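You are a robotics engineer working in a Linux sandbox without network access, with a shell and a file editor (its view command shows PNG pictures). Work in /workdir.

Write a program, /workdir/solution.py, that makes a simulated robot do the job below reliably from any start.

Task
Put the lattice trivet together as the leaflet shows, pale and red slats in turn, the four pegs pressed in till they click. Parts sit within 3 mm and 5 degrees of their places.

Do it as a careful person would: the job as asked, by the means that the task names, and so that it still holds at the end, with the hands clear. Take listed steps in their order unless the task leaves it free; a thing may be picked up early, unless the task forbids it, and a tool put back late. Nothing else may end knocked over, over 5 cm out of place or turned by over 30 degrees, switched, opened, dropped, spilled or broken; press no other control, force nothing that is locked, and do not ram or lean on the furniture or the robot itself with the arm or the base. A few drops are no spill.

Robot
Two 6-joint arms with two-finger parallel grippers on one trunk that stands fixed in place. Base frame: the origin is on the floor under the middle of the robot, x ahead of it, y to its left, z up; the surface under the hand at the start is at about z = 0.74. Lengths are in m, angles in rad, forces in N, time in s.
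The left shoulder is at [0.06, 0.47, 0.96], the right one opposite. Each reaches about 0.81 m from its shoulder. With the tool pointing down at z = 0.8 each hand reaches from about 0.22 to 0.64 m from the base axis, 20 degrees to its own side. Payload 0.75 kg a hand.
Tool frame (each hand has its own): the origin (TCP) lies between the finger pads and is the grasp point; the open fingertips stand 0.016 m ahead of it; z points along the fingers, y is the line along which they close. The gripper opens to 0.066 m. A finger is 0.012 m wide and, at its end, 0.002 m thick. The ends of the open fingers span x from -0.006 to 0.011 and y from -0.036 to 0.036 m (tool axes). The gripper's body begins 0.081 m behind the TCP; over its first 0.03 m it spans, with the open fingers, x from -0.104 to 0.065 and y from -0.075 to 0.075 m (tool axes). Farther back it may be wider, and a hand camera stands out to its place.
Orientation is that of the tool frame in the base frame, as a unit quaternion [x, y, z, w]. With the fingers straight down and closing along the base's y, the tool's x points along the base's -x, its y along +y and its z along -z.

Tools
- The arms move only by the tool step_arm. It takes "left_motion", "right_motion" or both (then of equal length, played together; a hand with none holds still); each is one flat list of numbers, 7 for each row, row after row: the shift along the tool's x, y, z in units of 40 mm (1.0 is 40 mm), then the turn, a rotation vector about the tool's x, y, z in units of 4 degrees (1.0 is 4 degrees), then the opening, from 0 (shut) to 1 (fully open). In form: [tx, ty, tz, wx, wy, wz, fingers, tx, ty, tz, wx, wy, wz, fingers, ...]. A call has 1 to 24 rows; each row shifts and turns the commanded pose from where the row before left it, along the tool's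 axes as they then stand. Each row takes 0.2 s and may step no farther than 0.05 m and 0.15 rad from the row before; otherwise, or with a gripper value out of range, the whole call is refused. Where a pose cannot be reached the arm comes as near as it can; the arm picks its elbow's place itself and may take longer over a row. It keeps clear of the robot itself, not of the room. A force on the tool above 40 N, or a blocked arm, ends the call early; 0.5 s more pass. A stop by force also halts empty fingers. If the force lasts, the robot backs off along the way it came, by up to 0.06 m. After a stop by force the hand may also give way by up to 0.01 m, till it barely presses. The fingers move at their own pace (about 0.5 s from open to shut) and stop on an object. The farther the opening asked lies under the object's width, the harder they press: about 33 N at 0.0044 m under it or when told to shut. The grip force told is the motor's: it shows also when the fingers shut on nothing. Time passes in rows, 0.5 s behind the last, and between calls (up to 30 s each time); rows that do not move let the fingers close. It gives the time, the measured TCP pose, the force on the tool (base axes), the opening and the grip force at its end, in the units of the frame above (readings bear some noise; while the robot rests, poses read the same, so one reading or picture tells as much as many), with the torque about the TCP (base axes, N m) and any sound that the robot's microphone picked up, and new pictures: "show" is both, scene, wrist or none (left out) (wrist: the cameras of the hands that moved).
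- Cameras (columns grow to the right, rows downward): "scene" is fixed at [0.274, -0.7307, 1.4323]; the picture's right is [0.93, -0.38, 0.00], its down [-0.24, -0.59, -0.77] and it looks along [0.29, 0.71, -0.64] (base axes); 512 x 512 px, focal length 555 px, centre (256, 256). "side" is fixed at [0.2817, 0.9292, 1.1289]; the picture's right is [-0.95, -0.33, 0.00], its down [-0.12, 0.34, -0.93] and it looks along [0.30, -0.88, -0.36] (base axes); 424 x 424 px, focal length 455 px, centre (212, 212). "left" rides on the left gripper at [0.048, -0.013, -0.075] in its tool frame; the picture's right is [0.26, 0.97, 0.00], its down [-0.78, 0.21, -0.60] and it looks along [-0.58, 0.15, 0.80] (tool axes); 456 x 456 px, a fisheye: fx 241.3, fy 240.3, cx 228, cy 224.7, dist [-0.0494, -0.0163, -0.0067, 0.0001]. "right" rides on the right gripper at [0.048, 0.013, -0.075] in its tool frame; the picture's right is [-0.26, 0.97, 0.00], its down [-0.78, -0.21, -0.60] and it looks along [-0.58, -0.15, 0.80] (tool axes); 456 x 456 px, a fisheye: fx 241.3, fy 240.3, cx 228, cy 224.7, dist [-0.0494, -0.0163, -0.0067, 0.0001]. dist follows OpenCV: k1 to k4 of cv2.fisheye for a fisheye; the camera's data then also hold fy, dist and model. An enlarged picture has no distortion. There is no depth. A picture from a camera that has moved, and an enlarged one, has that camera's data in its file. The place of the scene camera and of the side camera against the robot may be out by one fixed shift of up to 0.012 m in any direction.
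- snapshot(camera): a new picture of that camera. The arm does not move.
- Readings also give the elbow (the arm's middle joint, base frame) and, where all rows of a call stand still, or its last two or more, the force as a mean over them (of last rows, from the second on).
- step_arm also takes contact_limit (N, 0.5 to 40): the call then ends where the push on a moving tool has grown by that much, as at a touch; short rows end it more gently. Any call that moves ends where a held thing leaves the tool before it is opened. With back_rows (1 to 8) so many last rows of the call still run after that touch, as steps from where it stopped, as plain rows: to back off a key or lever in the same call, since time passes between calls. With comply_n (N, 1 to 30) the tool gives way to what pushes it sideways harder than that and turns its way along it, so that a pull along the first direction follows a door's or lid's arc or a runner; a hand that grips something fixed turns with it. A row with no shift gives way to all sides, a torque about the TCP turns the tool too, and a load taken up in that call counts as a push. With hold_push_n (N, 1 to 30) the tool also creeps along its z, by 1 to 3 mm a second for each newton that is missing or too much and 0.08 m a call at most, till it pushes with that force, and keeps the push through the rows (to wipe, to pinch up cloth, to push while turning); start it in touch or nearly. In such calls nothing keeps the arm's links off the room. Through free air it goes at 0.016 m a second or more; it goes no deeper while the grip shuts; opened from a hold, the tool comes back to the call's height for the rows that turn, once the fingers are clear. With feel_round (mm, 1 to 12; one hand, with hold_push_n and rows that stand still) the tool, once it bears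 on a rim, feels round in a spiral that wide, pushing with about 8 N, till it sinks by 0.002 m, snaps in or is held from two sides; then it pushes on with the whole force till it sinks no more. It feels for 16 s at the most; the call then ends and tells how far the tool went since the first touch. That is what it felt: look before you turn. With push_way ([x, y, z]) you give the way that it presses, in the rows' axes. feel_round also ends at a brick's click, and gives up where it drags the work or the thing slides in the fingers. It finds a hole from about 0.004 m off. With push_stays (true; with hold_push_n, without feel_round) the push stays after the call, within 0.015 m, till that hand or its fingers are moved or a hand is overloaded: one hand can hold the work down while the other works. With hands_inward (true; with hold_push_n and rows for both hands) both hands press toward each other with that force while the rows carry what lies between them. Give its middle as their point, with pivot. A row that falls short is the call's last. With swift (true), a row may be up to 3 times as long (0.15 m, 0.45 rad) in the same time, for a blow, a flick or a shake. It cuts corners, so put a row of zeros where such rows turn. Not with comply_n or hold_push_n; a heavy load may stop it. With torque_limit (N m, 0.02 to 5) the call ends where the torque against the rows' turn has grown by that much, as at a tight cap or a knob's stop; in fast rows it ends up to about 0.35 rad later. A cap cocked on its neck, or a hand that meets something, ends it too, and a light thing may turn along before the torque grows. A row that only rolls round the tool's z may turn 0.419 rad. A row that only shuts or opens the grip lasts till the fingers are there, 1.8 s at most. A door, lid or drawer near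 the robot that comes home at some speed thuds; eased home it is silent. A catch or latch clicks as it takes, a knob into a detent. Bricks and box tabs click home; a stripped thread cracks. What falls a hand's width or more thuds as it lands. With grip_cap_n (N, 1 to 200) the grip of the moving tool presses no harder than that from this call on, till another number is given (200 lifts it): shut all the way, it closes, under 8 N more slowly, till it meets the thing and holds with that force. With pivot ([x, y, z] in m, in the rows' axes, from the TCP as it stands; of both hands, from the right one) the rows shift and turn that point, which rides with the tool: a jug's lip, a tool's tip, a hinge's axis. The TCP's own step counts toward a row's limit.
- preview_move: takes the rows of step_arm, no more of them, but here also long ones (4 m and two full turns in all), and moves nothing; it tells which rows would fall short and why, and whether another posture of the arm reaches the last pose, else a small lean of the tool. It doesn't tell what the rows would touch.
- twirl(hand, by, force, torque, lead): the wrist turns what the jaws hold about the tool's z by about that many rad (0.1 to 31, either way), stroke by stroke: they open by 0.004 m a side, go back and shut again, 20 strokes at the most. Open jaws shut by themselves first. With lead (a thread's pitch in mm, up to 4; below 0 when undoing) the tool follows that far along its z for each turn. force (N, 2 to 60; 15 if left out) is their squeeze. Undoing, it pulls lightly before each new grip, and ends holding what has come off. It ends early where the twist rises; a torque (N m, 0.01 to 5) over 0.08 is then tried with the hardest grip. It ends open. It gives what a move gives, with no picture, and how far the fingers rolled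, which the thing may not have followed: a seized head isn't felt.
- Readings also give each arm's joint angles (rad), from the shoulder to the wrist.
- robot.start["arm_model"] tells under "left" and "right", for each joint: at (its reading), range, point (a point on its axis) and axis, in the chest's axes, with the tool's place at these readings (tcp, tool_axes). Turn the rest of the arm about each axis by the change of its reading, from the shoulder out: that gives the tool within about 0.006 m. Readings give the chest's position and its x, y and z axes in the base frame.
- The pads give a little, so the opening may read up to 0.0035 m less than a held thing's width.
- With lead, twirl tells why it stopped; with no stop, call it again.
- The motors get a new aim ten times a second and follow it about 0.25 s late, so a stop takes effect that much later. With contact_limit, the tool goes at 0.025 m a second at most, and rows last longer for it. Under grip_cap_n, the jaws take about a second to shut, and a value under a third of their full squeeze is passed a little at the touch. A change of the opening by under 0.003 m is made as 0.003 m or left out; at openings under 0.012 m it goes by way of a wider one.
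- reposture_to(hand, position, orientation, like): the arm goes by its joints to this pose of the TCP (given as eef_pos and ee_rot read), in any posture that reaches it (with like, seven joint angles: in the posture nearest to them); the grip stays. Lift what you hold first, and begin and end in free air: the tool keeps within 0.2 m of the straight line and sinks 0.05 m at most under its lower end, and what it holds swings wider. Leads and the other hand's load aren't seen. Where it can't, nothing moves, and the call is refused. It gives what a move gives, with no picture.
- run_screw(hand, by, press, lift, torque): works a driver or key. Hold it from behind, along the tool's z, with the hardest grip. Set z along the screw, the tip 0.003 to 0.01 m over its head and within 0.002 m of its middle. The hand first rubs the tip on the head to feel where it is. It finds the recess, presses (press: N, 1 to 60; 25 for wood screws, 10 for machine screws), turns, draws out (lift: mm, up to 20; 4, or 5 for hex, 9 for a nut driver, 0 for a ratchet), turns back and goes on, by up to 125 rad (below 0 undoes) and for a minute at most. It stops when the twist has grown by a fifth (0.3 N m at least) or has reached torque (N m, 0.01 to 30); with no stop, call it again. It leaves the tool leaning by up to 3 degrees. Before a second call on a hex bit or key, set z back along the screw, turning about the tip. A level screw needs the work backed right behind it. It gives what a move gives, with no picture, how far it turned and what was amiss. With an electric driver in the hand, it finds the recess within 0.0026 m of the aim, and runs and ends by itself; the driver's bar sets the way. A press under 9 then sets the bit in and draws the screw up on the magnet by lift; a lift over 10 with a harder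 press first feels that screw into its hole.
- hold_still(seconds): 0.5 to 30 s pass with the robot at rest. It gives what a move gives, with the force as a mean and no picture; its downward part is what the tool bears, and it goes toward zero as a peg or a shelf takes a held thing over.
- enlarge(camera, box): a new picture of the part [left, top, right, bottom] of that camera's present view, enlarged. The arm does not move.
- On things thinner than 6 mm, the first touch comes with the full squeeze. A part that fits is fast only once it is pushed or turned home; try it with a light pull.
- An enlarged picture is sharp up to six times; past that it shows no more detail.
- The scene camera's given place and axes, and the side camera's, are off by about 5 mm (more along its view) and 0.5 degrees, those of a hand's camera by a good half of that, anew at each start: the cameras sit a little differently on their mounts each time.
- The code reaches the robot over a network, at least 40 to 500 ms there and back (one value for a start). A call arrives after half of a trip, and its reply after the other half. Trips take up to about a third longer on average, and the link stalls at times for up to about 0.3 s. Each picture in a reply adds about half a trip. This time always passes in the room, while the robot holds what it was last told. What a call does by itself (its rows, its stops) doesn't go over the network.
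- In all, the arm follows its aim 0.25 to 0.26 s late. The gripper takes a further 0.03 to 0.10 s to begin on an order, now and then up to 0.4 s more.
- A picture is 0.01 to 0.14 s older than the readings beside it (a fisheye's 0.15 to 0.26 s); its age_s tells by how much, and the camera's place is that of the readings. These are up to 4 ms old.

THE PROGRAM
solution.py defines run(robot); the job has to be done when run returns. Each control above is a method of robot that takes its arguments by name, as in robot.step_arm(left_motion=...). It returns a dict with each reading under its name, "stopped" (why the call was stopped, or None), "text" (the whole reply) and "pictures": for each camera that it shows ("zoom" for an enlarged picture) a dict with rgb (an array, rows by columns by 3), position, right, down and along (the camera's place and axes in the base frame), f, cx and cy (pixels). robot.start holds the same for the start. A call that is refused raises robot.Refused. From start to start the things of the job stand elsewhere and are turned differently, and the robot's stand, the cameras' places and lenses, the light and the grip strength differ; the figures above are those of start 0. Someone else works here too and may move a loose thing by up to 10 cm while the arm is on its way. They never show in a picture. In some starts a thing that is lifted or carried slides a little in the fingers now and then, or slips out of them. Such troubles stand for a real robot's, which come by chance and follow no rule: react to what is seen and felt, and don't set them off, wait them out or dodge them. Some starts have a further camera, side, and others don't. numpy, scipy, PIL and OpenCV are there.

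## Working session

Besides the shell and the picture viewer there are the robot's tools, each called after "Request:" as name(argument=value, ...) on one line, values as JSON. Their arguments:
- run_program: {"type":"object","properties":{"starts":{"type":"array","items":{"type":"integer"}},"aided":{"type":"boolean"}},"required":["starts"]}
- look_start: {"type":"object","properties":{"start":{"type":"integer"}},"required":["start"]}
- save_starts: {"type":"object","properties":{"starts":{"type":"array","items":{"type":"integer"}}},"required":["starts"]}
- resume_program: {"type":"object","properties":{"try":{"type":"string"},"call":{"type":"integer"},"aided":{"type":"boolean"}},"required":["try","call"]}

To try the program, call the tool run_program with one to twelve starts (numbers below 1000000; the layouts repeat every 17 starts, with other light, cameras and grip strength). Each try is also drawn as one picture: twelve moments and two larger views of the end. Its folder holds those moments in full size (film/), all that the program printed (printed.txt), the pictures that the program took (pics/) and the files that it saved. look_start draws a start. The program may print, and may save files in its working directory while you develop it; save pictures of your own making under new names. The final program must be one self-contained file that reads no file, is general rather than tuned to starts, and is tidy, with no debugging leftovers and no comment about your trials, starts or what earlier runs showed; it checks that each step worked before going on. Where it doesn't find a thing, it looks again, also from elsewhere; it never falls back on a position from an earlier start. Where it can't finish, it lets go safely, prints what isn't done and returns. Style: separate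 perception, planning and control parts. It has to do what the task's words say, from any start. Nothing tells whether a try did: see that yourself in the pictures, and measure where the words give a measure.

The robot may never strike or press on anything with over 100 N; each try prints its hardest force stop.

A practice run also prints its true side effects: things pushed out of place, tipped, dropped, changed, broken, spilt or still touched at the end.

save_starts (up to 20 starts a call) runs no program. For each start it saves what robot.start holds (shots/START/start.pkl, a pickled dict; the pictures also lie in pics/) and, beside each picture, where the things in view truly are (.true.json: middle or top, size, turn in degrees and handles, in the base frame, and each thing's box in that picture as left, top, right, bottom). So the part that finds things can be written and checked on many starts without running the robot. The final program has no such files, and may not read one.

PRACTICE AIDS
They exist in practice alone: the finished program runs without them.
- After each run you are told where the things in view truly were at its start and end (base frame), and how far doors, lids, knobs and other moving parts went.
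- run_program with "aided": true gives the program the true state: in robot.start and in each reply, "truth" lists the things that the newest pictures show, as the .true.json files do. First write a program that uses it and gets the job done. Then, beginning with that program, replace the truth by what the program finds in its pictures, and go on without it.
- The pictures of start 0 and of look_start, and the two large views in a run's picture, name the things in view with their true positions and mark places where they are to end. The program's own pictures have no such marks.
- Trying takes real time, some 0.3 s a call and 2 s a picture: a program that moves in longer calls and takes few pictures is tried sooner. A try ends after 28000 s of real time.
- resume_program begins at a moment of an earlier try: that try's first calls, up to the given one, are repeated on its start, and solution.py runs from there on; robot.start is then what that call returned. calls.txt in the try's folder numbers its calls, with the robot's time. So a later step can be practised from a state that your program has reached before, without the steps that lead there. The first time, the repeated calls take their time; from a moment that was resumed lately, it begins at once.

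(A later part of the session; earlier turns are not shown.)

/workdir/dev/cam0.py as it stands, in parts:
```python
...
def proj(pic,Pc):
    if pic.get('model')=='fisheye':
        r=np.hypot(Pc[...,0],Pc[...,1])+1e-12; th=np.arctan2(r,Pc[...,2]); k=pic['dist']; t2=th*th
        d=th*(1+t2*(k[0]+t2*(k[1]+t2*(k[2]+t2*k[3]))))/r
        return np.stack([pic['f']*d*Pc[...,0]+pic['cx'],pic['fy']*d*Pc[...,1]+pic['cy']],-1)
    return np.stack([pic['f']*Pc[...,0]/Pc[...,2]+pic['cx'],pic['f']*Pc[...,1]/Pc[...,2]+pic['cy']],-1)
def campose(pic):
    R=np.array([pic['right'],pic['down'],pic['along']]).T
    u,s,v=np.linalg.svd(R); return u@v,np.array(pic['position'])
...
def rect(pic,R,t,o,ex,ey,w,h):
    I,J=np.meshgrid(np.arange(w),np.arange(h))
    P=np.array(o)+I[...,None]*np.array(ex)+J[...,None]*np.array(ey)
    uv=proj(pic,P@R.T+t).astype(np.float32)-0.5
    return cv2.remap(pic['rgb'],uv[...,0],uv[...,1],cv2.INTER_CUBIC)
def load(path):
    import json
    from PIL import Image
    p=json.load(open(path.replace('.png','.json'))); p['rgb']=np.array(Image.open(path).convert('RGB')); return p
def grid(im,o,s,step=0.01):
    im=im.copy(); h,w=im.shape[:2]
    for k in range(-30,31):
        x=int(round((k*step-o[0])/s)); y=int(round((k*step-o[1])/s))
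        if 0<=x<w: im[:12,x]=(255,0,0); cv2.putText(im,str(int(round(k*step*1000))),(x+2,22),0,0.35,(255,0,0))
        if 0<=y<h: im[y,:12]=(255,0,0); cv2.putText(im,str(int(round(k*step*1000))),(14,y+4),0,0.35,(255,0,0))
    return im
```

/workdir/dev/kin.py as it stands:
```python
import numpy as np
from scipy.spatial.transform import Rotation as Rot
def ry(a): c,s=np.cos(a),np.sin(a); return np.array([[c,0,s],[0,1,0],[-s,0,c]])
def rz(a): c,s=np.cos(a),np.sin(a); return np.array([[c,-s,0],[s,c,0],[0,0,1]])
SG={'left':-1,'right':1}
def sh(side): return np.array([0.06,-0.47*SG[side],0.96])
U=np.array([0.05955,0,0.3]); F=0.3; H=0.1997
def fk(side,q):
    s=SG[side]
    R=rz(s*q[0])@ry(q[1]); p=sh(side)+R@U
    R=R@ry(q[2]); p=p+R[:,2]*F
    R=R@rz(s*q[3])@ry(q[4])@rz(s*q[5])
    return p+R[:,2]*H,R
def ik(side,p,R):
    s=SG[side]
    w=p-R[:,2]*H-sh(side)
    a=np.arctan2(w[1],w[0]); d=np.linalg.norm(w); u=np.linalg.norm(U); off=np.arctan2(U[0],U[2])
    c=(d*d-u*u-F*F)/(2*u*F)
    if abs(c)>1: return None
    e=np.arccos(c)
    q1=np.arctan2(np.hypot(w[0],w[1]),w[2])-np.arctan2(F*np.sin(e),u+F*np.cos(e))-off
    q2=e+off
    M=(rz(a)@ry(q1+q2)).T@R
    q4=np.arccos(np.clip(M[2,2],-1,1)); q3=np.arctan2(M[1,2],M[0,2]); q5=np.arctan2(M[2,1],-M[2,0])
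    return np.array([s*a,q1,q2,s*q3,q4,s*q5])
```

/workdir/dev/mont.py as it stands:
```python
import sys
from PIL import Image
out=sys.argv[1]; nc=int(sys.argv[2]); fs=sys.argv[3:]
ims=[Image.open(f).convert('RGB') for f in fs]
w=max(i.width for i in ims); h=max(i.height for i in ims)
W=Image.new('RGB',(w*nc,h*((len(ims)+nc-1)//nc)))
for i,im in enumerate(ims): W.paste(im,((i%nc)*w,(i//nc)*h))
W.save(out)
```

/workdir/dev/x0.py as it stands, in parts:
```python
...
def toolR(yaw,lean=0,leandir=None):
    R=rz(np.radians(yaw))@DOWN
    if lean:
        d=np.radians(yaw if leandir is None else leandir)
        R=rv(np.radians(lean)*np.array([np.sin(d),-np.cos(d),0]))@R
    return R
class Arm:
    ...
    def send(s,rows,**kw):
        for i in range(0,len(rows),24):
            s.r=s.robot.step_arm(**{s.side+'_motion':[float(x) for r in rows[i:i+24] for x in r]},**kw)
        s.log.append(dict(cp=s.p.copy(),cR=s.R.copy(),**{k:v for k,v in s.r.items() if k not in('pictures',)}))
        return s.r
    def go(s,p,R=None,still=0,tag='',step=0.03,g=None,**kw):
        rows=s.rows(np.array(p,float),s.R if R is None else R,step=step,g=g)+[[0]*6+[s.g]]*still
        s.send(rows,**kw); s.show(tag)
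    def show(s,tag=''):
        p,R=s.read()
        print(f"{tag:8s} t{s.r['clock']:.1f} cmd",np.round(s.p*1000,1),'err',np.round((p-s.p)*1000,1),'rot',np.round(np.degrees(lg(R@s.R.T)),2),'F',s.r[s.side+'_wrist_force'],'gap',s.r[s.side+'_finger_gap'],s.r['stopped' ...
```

```bash
cd /workdir; cat dev/x0.py dev/kin.py > solution.py; cat >> solution.py <<'EOF'
def repos(A,p,R):
    A.p=np.array(p,float); A.R=R
    A.r=A.robot.reposture_to(hand=A.side,position=list(A.p),orientation=list(Rot.from_matrix(A.R).as_quat())); A.show('repos')
def run(robot):
    L=Arm(robot,'left'); R=Arm(robot,'right')
    repos(R,[0.35,-0.45,1.0],toolR(0))
    repos(L,[0.42,0.1,0.92],toolR(14))
    c=np.array([.514,.015,0]); g=np.array([-.03,.08,0.768])
    p=c+rz(np.radians(14))@g
    L.go(p+[0,0,0.05],toolR(14),g=0.6)
    L.go(p,still=1)
    robot.snapshot(camera='left')
    L.go(p,g=0,still=3,tag='grip')
    robot.snapshot(camera='left')
    for k in range(1,7):
        u=k/6; a=14-59*u; cc=c+u*(np.array([.42,0,0])-c)
        L.go(cc+rz(np.radians(a))@g+[0,0,0.002],toolR(a),step=0.005,tag='drag')
    robot.snapshot(camera='left'); robot.snapshot(camera='scene')
    L.go(L.p+[0,0,0.03],still=2,tag='lift')
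    L.go(L.p+[0,0,0.03],still=2,tag='lift')
    robot.enlarge(camera='scene',box=[40,160,300,420])
    L.go(L.p-[0,0,0.06],still=2,step=0.005,tag='lower')
    L.go(L.p,g=0.6,still=2)
    L.go(L.p+[0,0,0.15],still=2)
    robot.snapshot(camera='left')
EOF
```

```text
(no output)
```

Request:
run_program(starts=[0])

```text
start 0: the program ran to its end; ended at 28 s after 22 calls; force stops 0; side effects: none; picture: runs/006_start0/film.png
truly, at the start (base frame, m): trivet frame middle [0.514, 0.015, 0.752], turned -166.0 degrees; long dark runner middle [0.535, 0.201, 0.76], turned 0.0 degrees; long dark runner middle [0.523, 0.256, 0.76], turned 177.0 degrees; long dark runner middle [0.535, 0.289, 0.76], turned 0.0 degrees; pale slat middle [0.409, -0.301, 0.763], turned -88.0 degrees; red slat middle [0.547, -0.296, 0.763], turned -88.0 degrees; pale slat middle [0.727, -0.32, 0.746], turned -90.0 degrees; red slat middle [0.61, -0.308, 0.763], turned 91.0 degrees; pale slat middle [0.501, -0.298, 0.763], turned -88.0 degrees; end bar middle [0.55, 0.339, 0.756], turned -90.0 degrees; end bar middle [0.654, -0.292, 0.756], turned 2.0 degrees; brass peg middle [0.396, 0.437, 0.747], turned 60.0 degrees; brass peg middle [0.52, 0.395, 0.77], turned 90.0 degrees; brass peg middle [0.736, 0.424, 0.747], turned 30.0 degrees; brass peg middle [0.676, 0.434, 0.747], turned 0.0 degrees; runner board middle [0.55, 0.297, 0.759], turned -90.0 degrees
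truly, at the end (base frame, m): trivet frame middle [0.425, 0.004, 0.752], turned 134.0 degrees; long dark runner middle [0.535, 0.201, 0.76], turned 0.0 degrees; long dark runner middle [0.523, 0.256, 0.76], turned 177.0 degrees; long dark runner middle [0.535, 0.289, 0.76], turned 0.0 degrees; pale slat middle [0.409, -0.301, 0.763], turned -88.0 degrees; red slat middle [0.547, -0.296, 0.763], turned -88.0 degrees; pale slat middle [0.727, -0.32, 0.746], turned -90.0 degrees; red slat middle [0.61, -0.308, 0.763], turned 91.0 degrees; pale slat middle [0.501, -0.298, 0.763], turned -88.0 degrees; end bar middle [0.55, 0.339, 0.756], turned -90.0 degrees; end bar middle [0.654, -0.292, 0.756], turned 2.0 degrees; brass peg middle [0.396, 0.437, 0.747], turned 60.0 degrees; brass peg middle [0.52, 0.395, 0.77], turned 90.0 degrees; brass peg middle [0.736, 0.424, 0.747], turned 30.0 degrees; brass peg middle [0.676, 0.434, 0.747], turned 0.0 degrees; runner board middle [0.55, 0.297, 0.759], turned -90.0 degrees
repos    t2.1 cmd [ 350. -450. 1000.] err [ 0.7  1.3 -7.7] rot [0.11 1.83 0.  ] F [7.2, 0.9, 1.2] gap 0.0661  
repos    t3.5 cmd [420. 100. 920.] err [-2.5  3.2 -6. ] rot [0.63 0.54 0.01] F [-6.4, 7.3, -1.4] gap 0.0661  
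         t5.0 cmd [465.5  85.4 818. ] err [-4.   3.2 -7.1] rot [0.9  1.15 0.02] F [-7.6, 6.6, 0.8] gap 0.04  
         t6.3 cmd [465.5  85.4 768. ] err [-1.2  1.8 -3.3] rot [0.29 0.5  0.01] F [0.9, -0.7, 3.0] gap 0.04  
grip     t8.4 cmd [465.5  85.4 768. ] err [-1.5  1.1 -3.7] rot [0.17 0.48 0.25] F [-1.2, 0.4, 5.7] gap 0.0099  
drag     t9.8 cmd [462.6  90.1 770. ] err [ 0.8 -2.  -6. ] rot [-0.35  0.1   2.49] F [11.5, -12.2, 5.9] gap 0.0113  
drag     t11.0 cmd [460.7  92.6 770. ] err [ 0.4 -0.1 -6.9] rot [-0.33  0.25  3.38] F [8.0, -7.6, 4.6] gap 0.0133  
drag     t12.1 cmd [459.5  92.6 770. ] err [ 0.8  1.6 -7.1] rot [-0.2   0.26  4.59] F [8.0, -9.9, 4.1] gap 0.0159  
drag     t13.2 cmd [458.4  90.1 770. ] err [ 2.3  6.2 -7. ] rot [0.1  0.45 4.94] F [0.1, 1.0, 7.8] gap 0.0191  
drag     t14.3 cmd [457.2  85.2 770. ] err [ 5.3 10.4 -6.6] rot [0.5  0.44 5.73] F [-5.4, 9.7, 1.5] gap 0.0215  
drag     t15.5 cmd [455.4  77.8 770. ] err [ 7.5 11.6 -5.9] rot [0.49 0.29 5.85] F [-6.0, 11.3, 7.4] gap 0.0226  
lift     t17.6 cmd [455.4  77.8 800. ] err [ -1.8  13.6 -33.7] rot [2.41 2.23 4.14] F [2.5, 1.1, -6.6] gap 0.0194  
lift     t19.1 cmd [455.4  77.8 830. ] err [ -4.3  14.8 -46.3] rot [3.63 3.08 2.29] F [2.8, -0.7, -10.3] gap 0.0136  
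lower    t23.0 cmd [455.4  77.8 770. ] err [-0.1  5.9 -1.9] rot [1.09 0.54 0.33] F [-3.4, 5.8, 9.7] gap 0.0099  
         t25.4 cmd [455.4  77.8 770. ] err [-0.1  6.1 -1.8] rot [1.09 0.54 0.33] F [-0.9, 1.4, -0.5] gap 0.0397  
         t27.7 cmd [455.4  77.8 920. ] err [ -1.8   3.2 -31.9] rot [ 2.31  2.27 -0.07] F [0.5, 0.7, -3.9] gap 0.0397
```

```bash
cd /workdir; d=$(ls -d runs/* | tail -1); ls $d/pics/*.png; python3 dev/mont.py pics/m.png 3 $(ls $d/pics/*.png | grep -v /000_)
```

```text
runs/006_start0/pics/000_left.png
runs/006_start0/pics/000_right.png
runs/006_start0/pics/000_scene.png
runs/006_start0/pics/000_side.png
runs/006_start0/pics/006_left.png
runs/006_start0/pics/008_left.png
runs/006_start0/pics/016_left.png
runs/006_start0/pics/017_scene.png
runs/006_start0/pics/020_zoom.png
runs/006_start0/pics/025_left.png
```

View /workdir/pics/m.png

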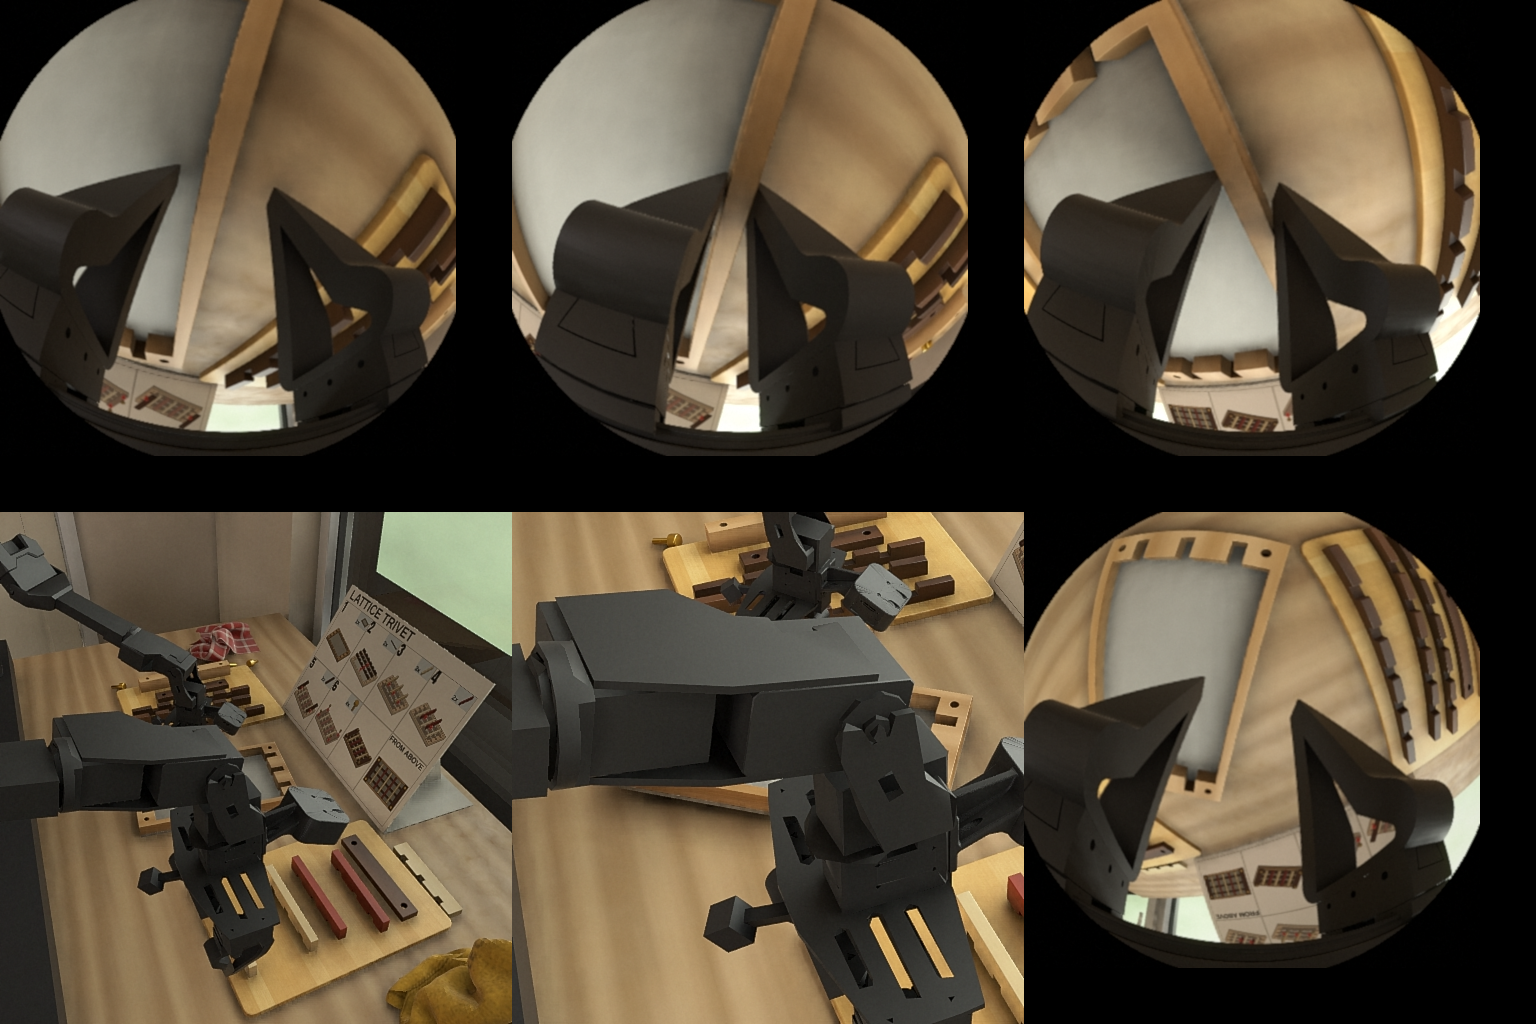

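```bash
cd /workdir; cat dev/x0.py dev/kin.py dev/cam0.py > solution.py; cat >> solution.py <<'EOF'
def repos(A,p,R):
    A.p=np.array(p,float); A.R=R
    A.r=A.robot.reposture_to(hand=A.side,position=list(A.p),orientation=list(Rot.from_matrix(A.R).as_quat()))
def run(robot):
    L=Arm(robot,'left'); R=Arm(robot,'right'); Arm.show=lambda *a:None
    out={}
    def z(name,cam,P,half):
        pic=robot.start['pictures'][cam]; Rc,tc=campose(pic); u,v=proj(pic,(np.array(P)-tc)@Rc)
        r=robot.enlarge(camera=cam,box=[int(u-half),int(v-half),int(u+half),int(v+half)]); out[name]=(r['pictures']['zoom'],{k:v for k,v in L.r.items() if k!='pictures'})
    repos(R,[0.1,-0.8,1.05],toolR(-80))
    z('slat','scene',[0.727,-0.32,0.746],48); z('bar','scene',[0.654,-0.292,0.756],55)
    z('peg','side',[0.396,0.437,0.747],20); z('runner','side',[0.535,0.289,0.76],90); z('runend','side',[0.41,0.289,0.76],30)
    z('holder','side',[0.55,0.395,0.76],95)
    pic=robot.start['pictures']['side']
    P=np.array([0.42,0.5,1.0]); d=P-pic['position']; az=np.degrees(np.arctan2(d[1],d[0]))
    for nm,yaw,g in(('y_shut',az+90,0),('x_shut',az,0),('x_open',az,1)):
        L.g=g; L.go(P+[0,0,0.03],toolR(yaw),still=3)
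        z(nm,'side',P+[0,0,0.10],125)
    L.g=1
    L.go([0.36,0.35,0.9],toolR(-30),still=1)
    L.go([0.40,0.42,0.815],toolR(-30),still=1)
    r=robot.enlarge(camera='left',box=[170,140,270,240]); out['peg2']=(r['pictures']['zoom'],None)
    pickle.dump(out,open('log.pkl','wb'))
EOF
```

```text
(no output)
```

Request:
run_program(starts=[0])

```text
start 0: the program crashed; ended at 8 s after 9 calls; force stops 0; side effects: none; picture: runs/007_start0/film.png
truly, at the start (base frame, m): trivet frame middle [0.514, 0.015, 0.752], turned -166.0 degrees; long dark runner middle [0.535, 0.201, 0.76], turned 0.0 degrees; long dark runner middle [0.523, 0.256, 0.76], turned 177.0 degrees; long dark runner middle [0.535, 0.289, 0.76], turned 0.0 degrees; pale slat middle [0.409, -0.301, 0.763], turned -88.0 degrees; red slat middle [0.547, -0.296, 0.763], turned -88.0 degrees; pale slat middle [0.727, -0.32, 0.746], turned -90.0 degrees; red slat middle [0.61, -0.308, 0.763], turned 91.0 degrees; pale slat middle [0.501, -0.298, 0.763], turned -88.0 degrees; end bar middle [0.55, 0.339, 0.756], turned -90.0 degrees; end bar middle [0.654, -0.292, 0.756], turned 2.0 degrees; brass peg middle [0.396, 0.437, 0.747], turned 60.0 degrees; brass peg middle [0.52, 0.395, 0.77], turned 90.0 degrees; brass peg middle [0.736, 0.424, 0.747], turned 30.0 degrees; brass peg middle [0.676, 0.434, 0.747], turned 0.0 degrees; runner board middle [0.55, 0.297, 0.759], turned -90.0 degrees
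truly, at the end (base frame, m): trivet frame middle [0.514, 0.015, 0.752], turned -166.0 degrees; long dark runner middle [0.535, 0.201, 0.76], turned 0.0 degrees; long dark runner middle [0.523, 0.256, 0.76], turned 177.0 degrees; long dark runner middle [0.535, 0.289, 0.76], turned 0.0 degrees; pale slat middle [0.409, -0.301, 0.763], turned -88.0 degrees; red slat middle [0.547, -0.296, 0.763], turned -88.0 degrees; pale slat middle [0.727, -0.32, 0.746], turned -90.0 degrees; red slat middle [0.61, -0.308, 0.763], turned 91.0 degrees; pale slat middle [0.501, -0.298, 0.763], turned -88.0 degrees; end bar middle [0.55, 0.339, 0.756], turned -90.0 degrees; end bar middle [0.654, -0.292, 0.756], turned 2.0 degrees; brass peg middle [0.396, 0.437, 0.747], turned 60.0 degrees; brass peg middle [0.52, 0.395, 0.77], turned 90.0 degrees; brass peg middle [0.736, 0.424, 0.747], turned 30.0 degrees; brass peg middle [0.676, 0.434, 0.747], turned 0.0 degrees; runner board middle [0.55, 0.297, 0.759], turned -90.0 degrees
Traceback (most recent call last):
  File "solution.py", line 111, in run
    z(nm,'side',P+[0,0,0.10],125)
    ~^^^^^^^^^^^^^^^^^^^^^^^^^^^^
  File "solution.py", line 102, in z
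    r=robot.enlarge(camera=cam,box=[int(u-half),int(v-half),int(u+half),int(v+half)]); out[name]=(r['pictures']['zoom'],{k:v for k,v in L.r.items() if k!='pictures'})
Refused: -58 is not a number from 0 to 424
```

```bash
cd /workdir; cat > dev/a10.py <<'EOF'
import sys; sys.path.insert(0,'dev')
from cam0 import *
import pickle,glob
from PIL import Image
o=pickle.load(open(sorted(glob.glob('runs/*_start0/log.pkl'))[-1],'rb'))
ims=[]
for nm,ax in(('y_shut',0),('x_shut',1),('x_open',1)):
    pic,r=o[nm]; Rc,tc=campose(pic); Rt=Rot.from_quat(r['left_ee_rot']).as_matrix(); p=np.array(r['left_eef_pos'])
    s=0.0005; e=np.zeros(3); e[ax]=s; og=np.array([0,0,-0.2]); og[ax]=-0.125
    im=rect(pic,Rc.T@Rt,Rc.T@(p-tc),og,e,[0,0,s],500,470)
    im=(255*(im/255.)**0.6).astype(np.uint8)
    ims.append(grid(im,[-0.125,-0.2],s,0.02))
top=np.hstack(ims)
b=np.hstack([cv2.resize(o[k][0]['rgb'],(375,375)) for k in('slat','peg','runend','peg2')])
Image.fromarray(np.vstack([top,b])).save('pics/m.png')
for s in (0,1,7,9,15):
    pic=pickle.load(open(f'shots/{s}/start.pkl','rb'))['pictures']['scene']; Rc,tc=campose(pic)
    sc=0.003; im=rect(pic,Rc.T,-Rc.T@tc,[0.15,-0.7,0.74],[sc,0,0],[0,sc,0],280,470); ims.append(grid(im,[0.15,-0.7],sc,0.1))
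Image.fromarray(np.hstack(ims[3:])).save('pics/m2.png')
EOF
python3 dev/a10.py
```

```text
Traceback (most recent call last):
  File "/workdir/dev/a10.py", line 8, in <module>
    pic,r=o[nm]; Rc,tc=campose(pic); Rt=Rot.from_quat(r['left_ee_rot']).as_matrix(); p=np.array(r['left_eef_pos'])
          ~^^^^
TypeError: list indices must be integers or slices, not str
```

View /workdir/pics/m.png

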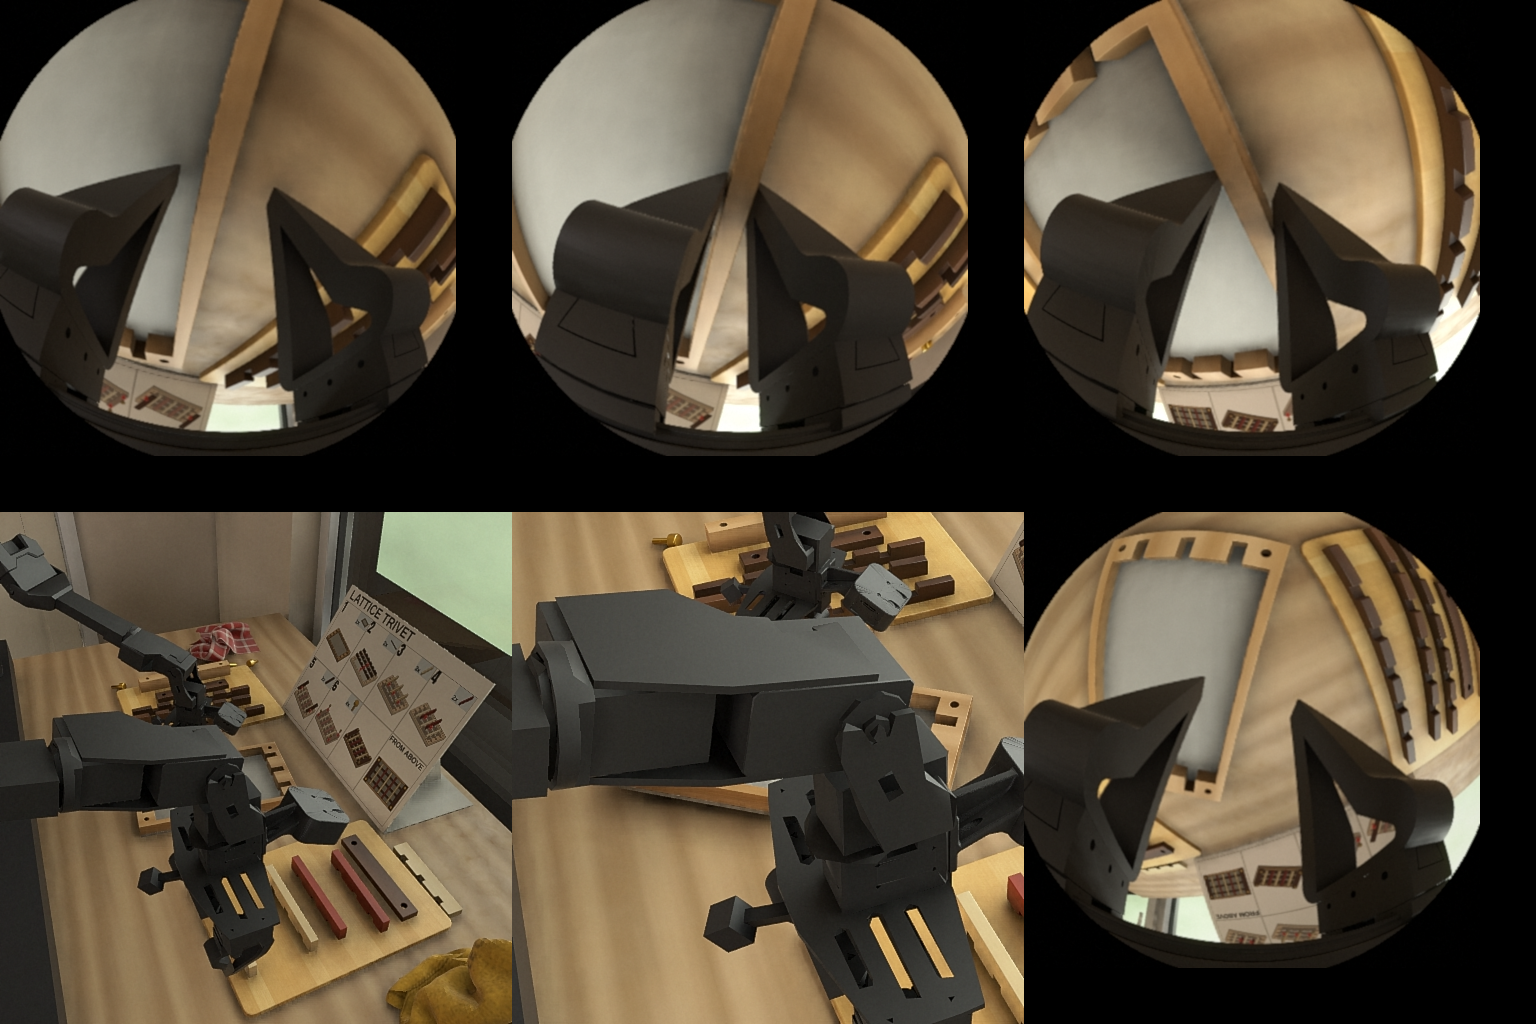

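View /workdir/pics/m2.png

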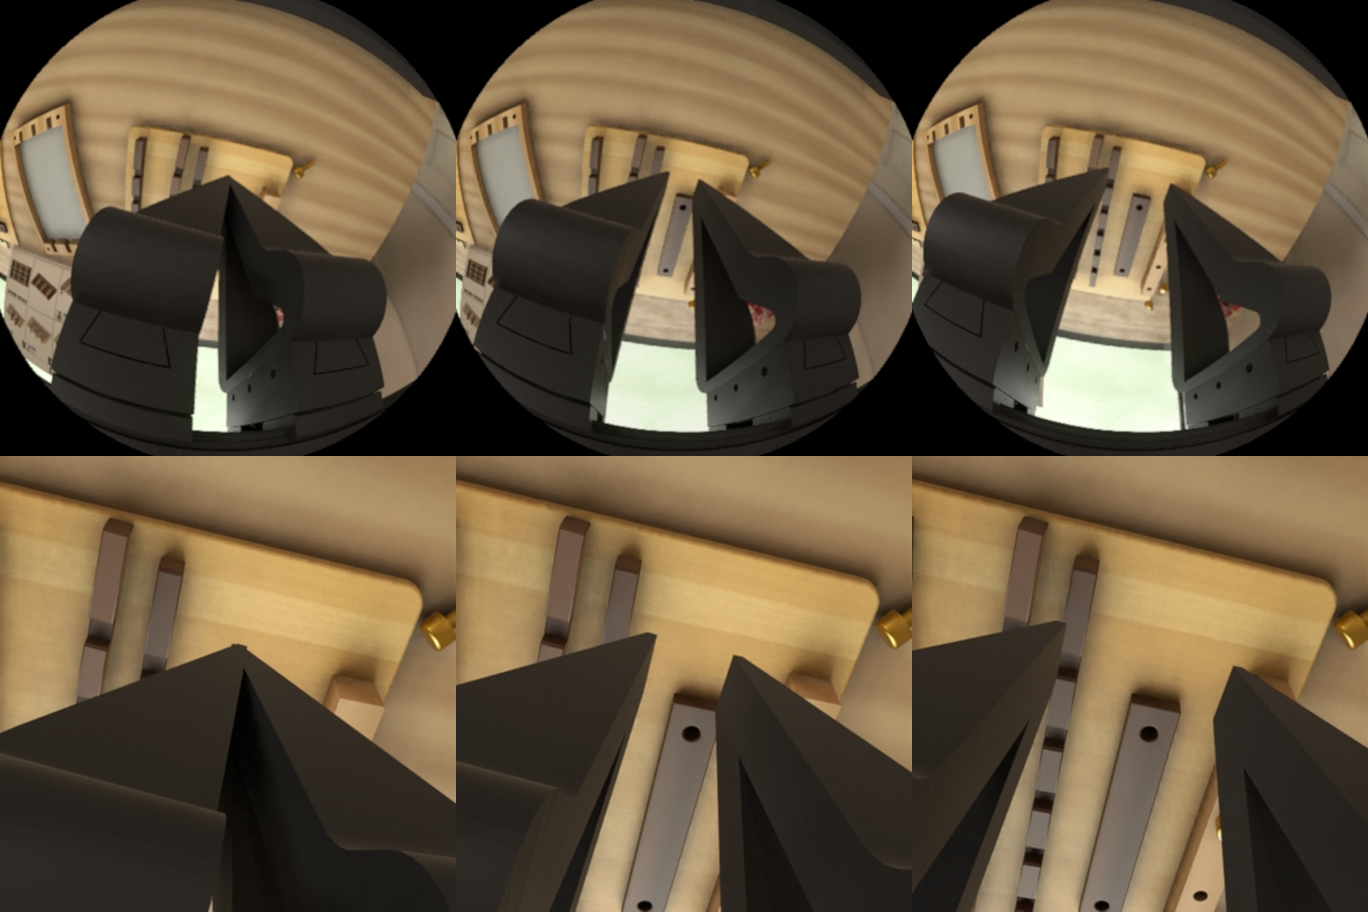

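```bash
cd /workdir; sed -i 's/P=np.array(\[0.42,0.5,1.0\])/P=np.array([0.42,0.36,0.88])/; s/z(nm,.side.,P+\[0,0,0.10\],125)/z(nm,"side",P+[0,0,0.11],100)/; s/box=\[int(u-half),int(v-half),int(u+half),int(v+half)\]/box=[int(np.clip(x,0,pic["rgb"].shape[0])) for x in (u-half,v-half,u+half,v+half)]/' solution.py; rm pics/m.png pics/m2.png
```

```text
(no output)
```

Request:
run_program(starts=[0])

```text
start 0: the program ran to its end; ended at 19 s after 16 calls; force stops 0; side effects: none; picture: runs/008_start0/film.png
truly, at the start (base frame, m): trivet frame middle [0.514, 0.015, 0.752], turned -166.0 degrees; long dark runner middle [0.535, 0.201, 0.76], turned 0.0 degrees; long dark runner middle [0.523, 0.256, 0.76], turned 177.0 degrees; long dark runner middle [0.535, 0.289, 0.76], turned 0.0 degrees; pale slat middle [0.409, -0.301, 0.763], turned -88.0 degrees; red slat middle [0.547, -0.296, 0.763], turned -88.0 degrees; pale slat middle [0.727, -0.32, 0.746], turned -90.0 degrees; red slat middle [0.61, -0.308, 0.763], turned 91.0 degrees; pale slat middle [0.501, -0.298, 0.763], turned -88.0 degrees; end bar middle [0.55, 0.339, 0.756], turned -90.0 degrees; end bar middle [0.654, -0.292, 0.756], turned 2.0 degrees; brass peg middle [0.396, 0.437, 0.747], turned 60.0 degrees; brass peg middle [0.52, 0.395, 0.77], turned 90.0 degrees; brass peg middle [0.736, 0.424, 0.747], turned 30.0 degrees; brass peg middle [0.676, 0.434, 0.747], turned 0.0 degrees; runner board middle [0.55, 0.297, 0.759], turned -90.0 degrees
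truly, at the end (base frame, m): trivet frame middle [0.514, 0.015, 0.752], turned -166.0 degrees; long dark runner middle [0.535, 0.201, 0.76], turned 0.0 degrees; long dark runner middle [0.523, 0.256, 0.76], turned 177.0 degrees; long dark runner middle [0.535, 0.289, 0.76], turned 0.0 degrees; pale slat middle [0.409, -0.301, 0.763], turned -88.0 degrees; red slat middle [0.547, -0.296, 0.763], turned -88.0 degrees; pale slat middle [0.727, -0.32, 0.746], turned -90.0 degrees; red slat middle [0.61, -0.308, 0.763], turned 91.0 degrees; pale slat middle [0.501, -0.298, 0.763], turned -88.0 degrees; end bar middle [0.55, 0.339, 0.756], turned -90.0 degrees; end bar middle [0.654, -0.292, 0.756], turned 2.0 degrees; brass peg middle [0.396, 0.437, 0.747], turned 60.0 degrees; brass peg middle [0.52, 0.395, 0.77], turned 90.0 degrees; brass peg middle [0.736, 0.424, 0.747], turned 30.0 degrees; brass peg middle [0.676, 0.434, 0.747], turned 0.0 degrees; runner board middle [0.55, 0.297, 0.759], turned -90.0 degrees
```

```bash
cd /workdir; python3 dev/a10.py
```

```text
(no output)
```

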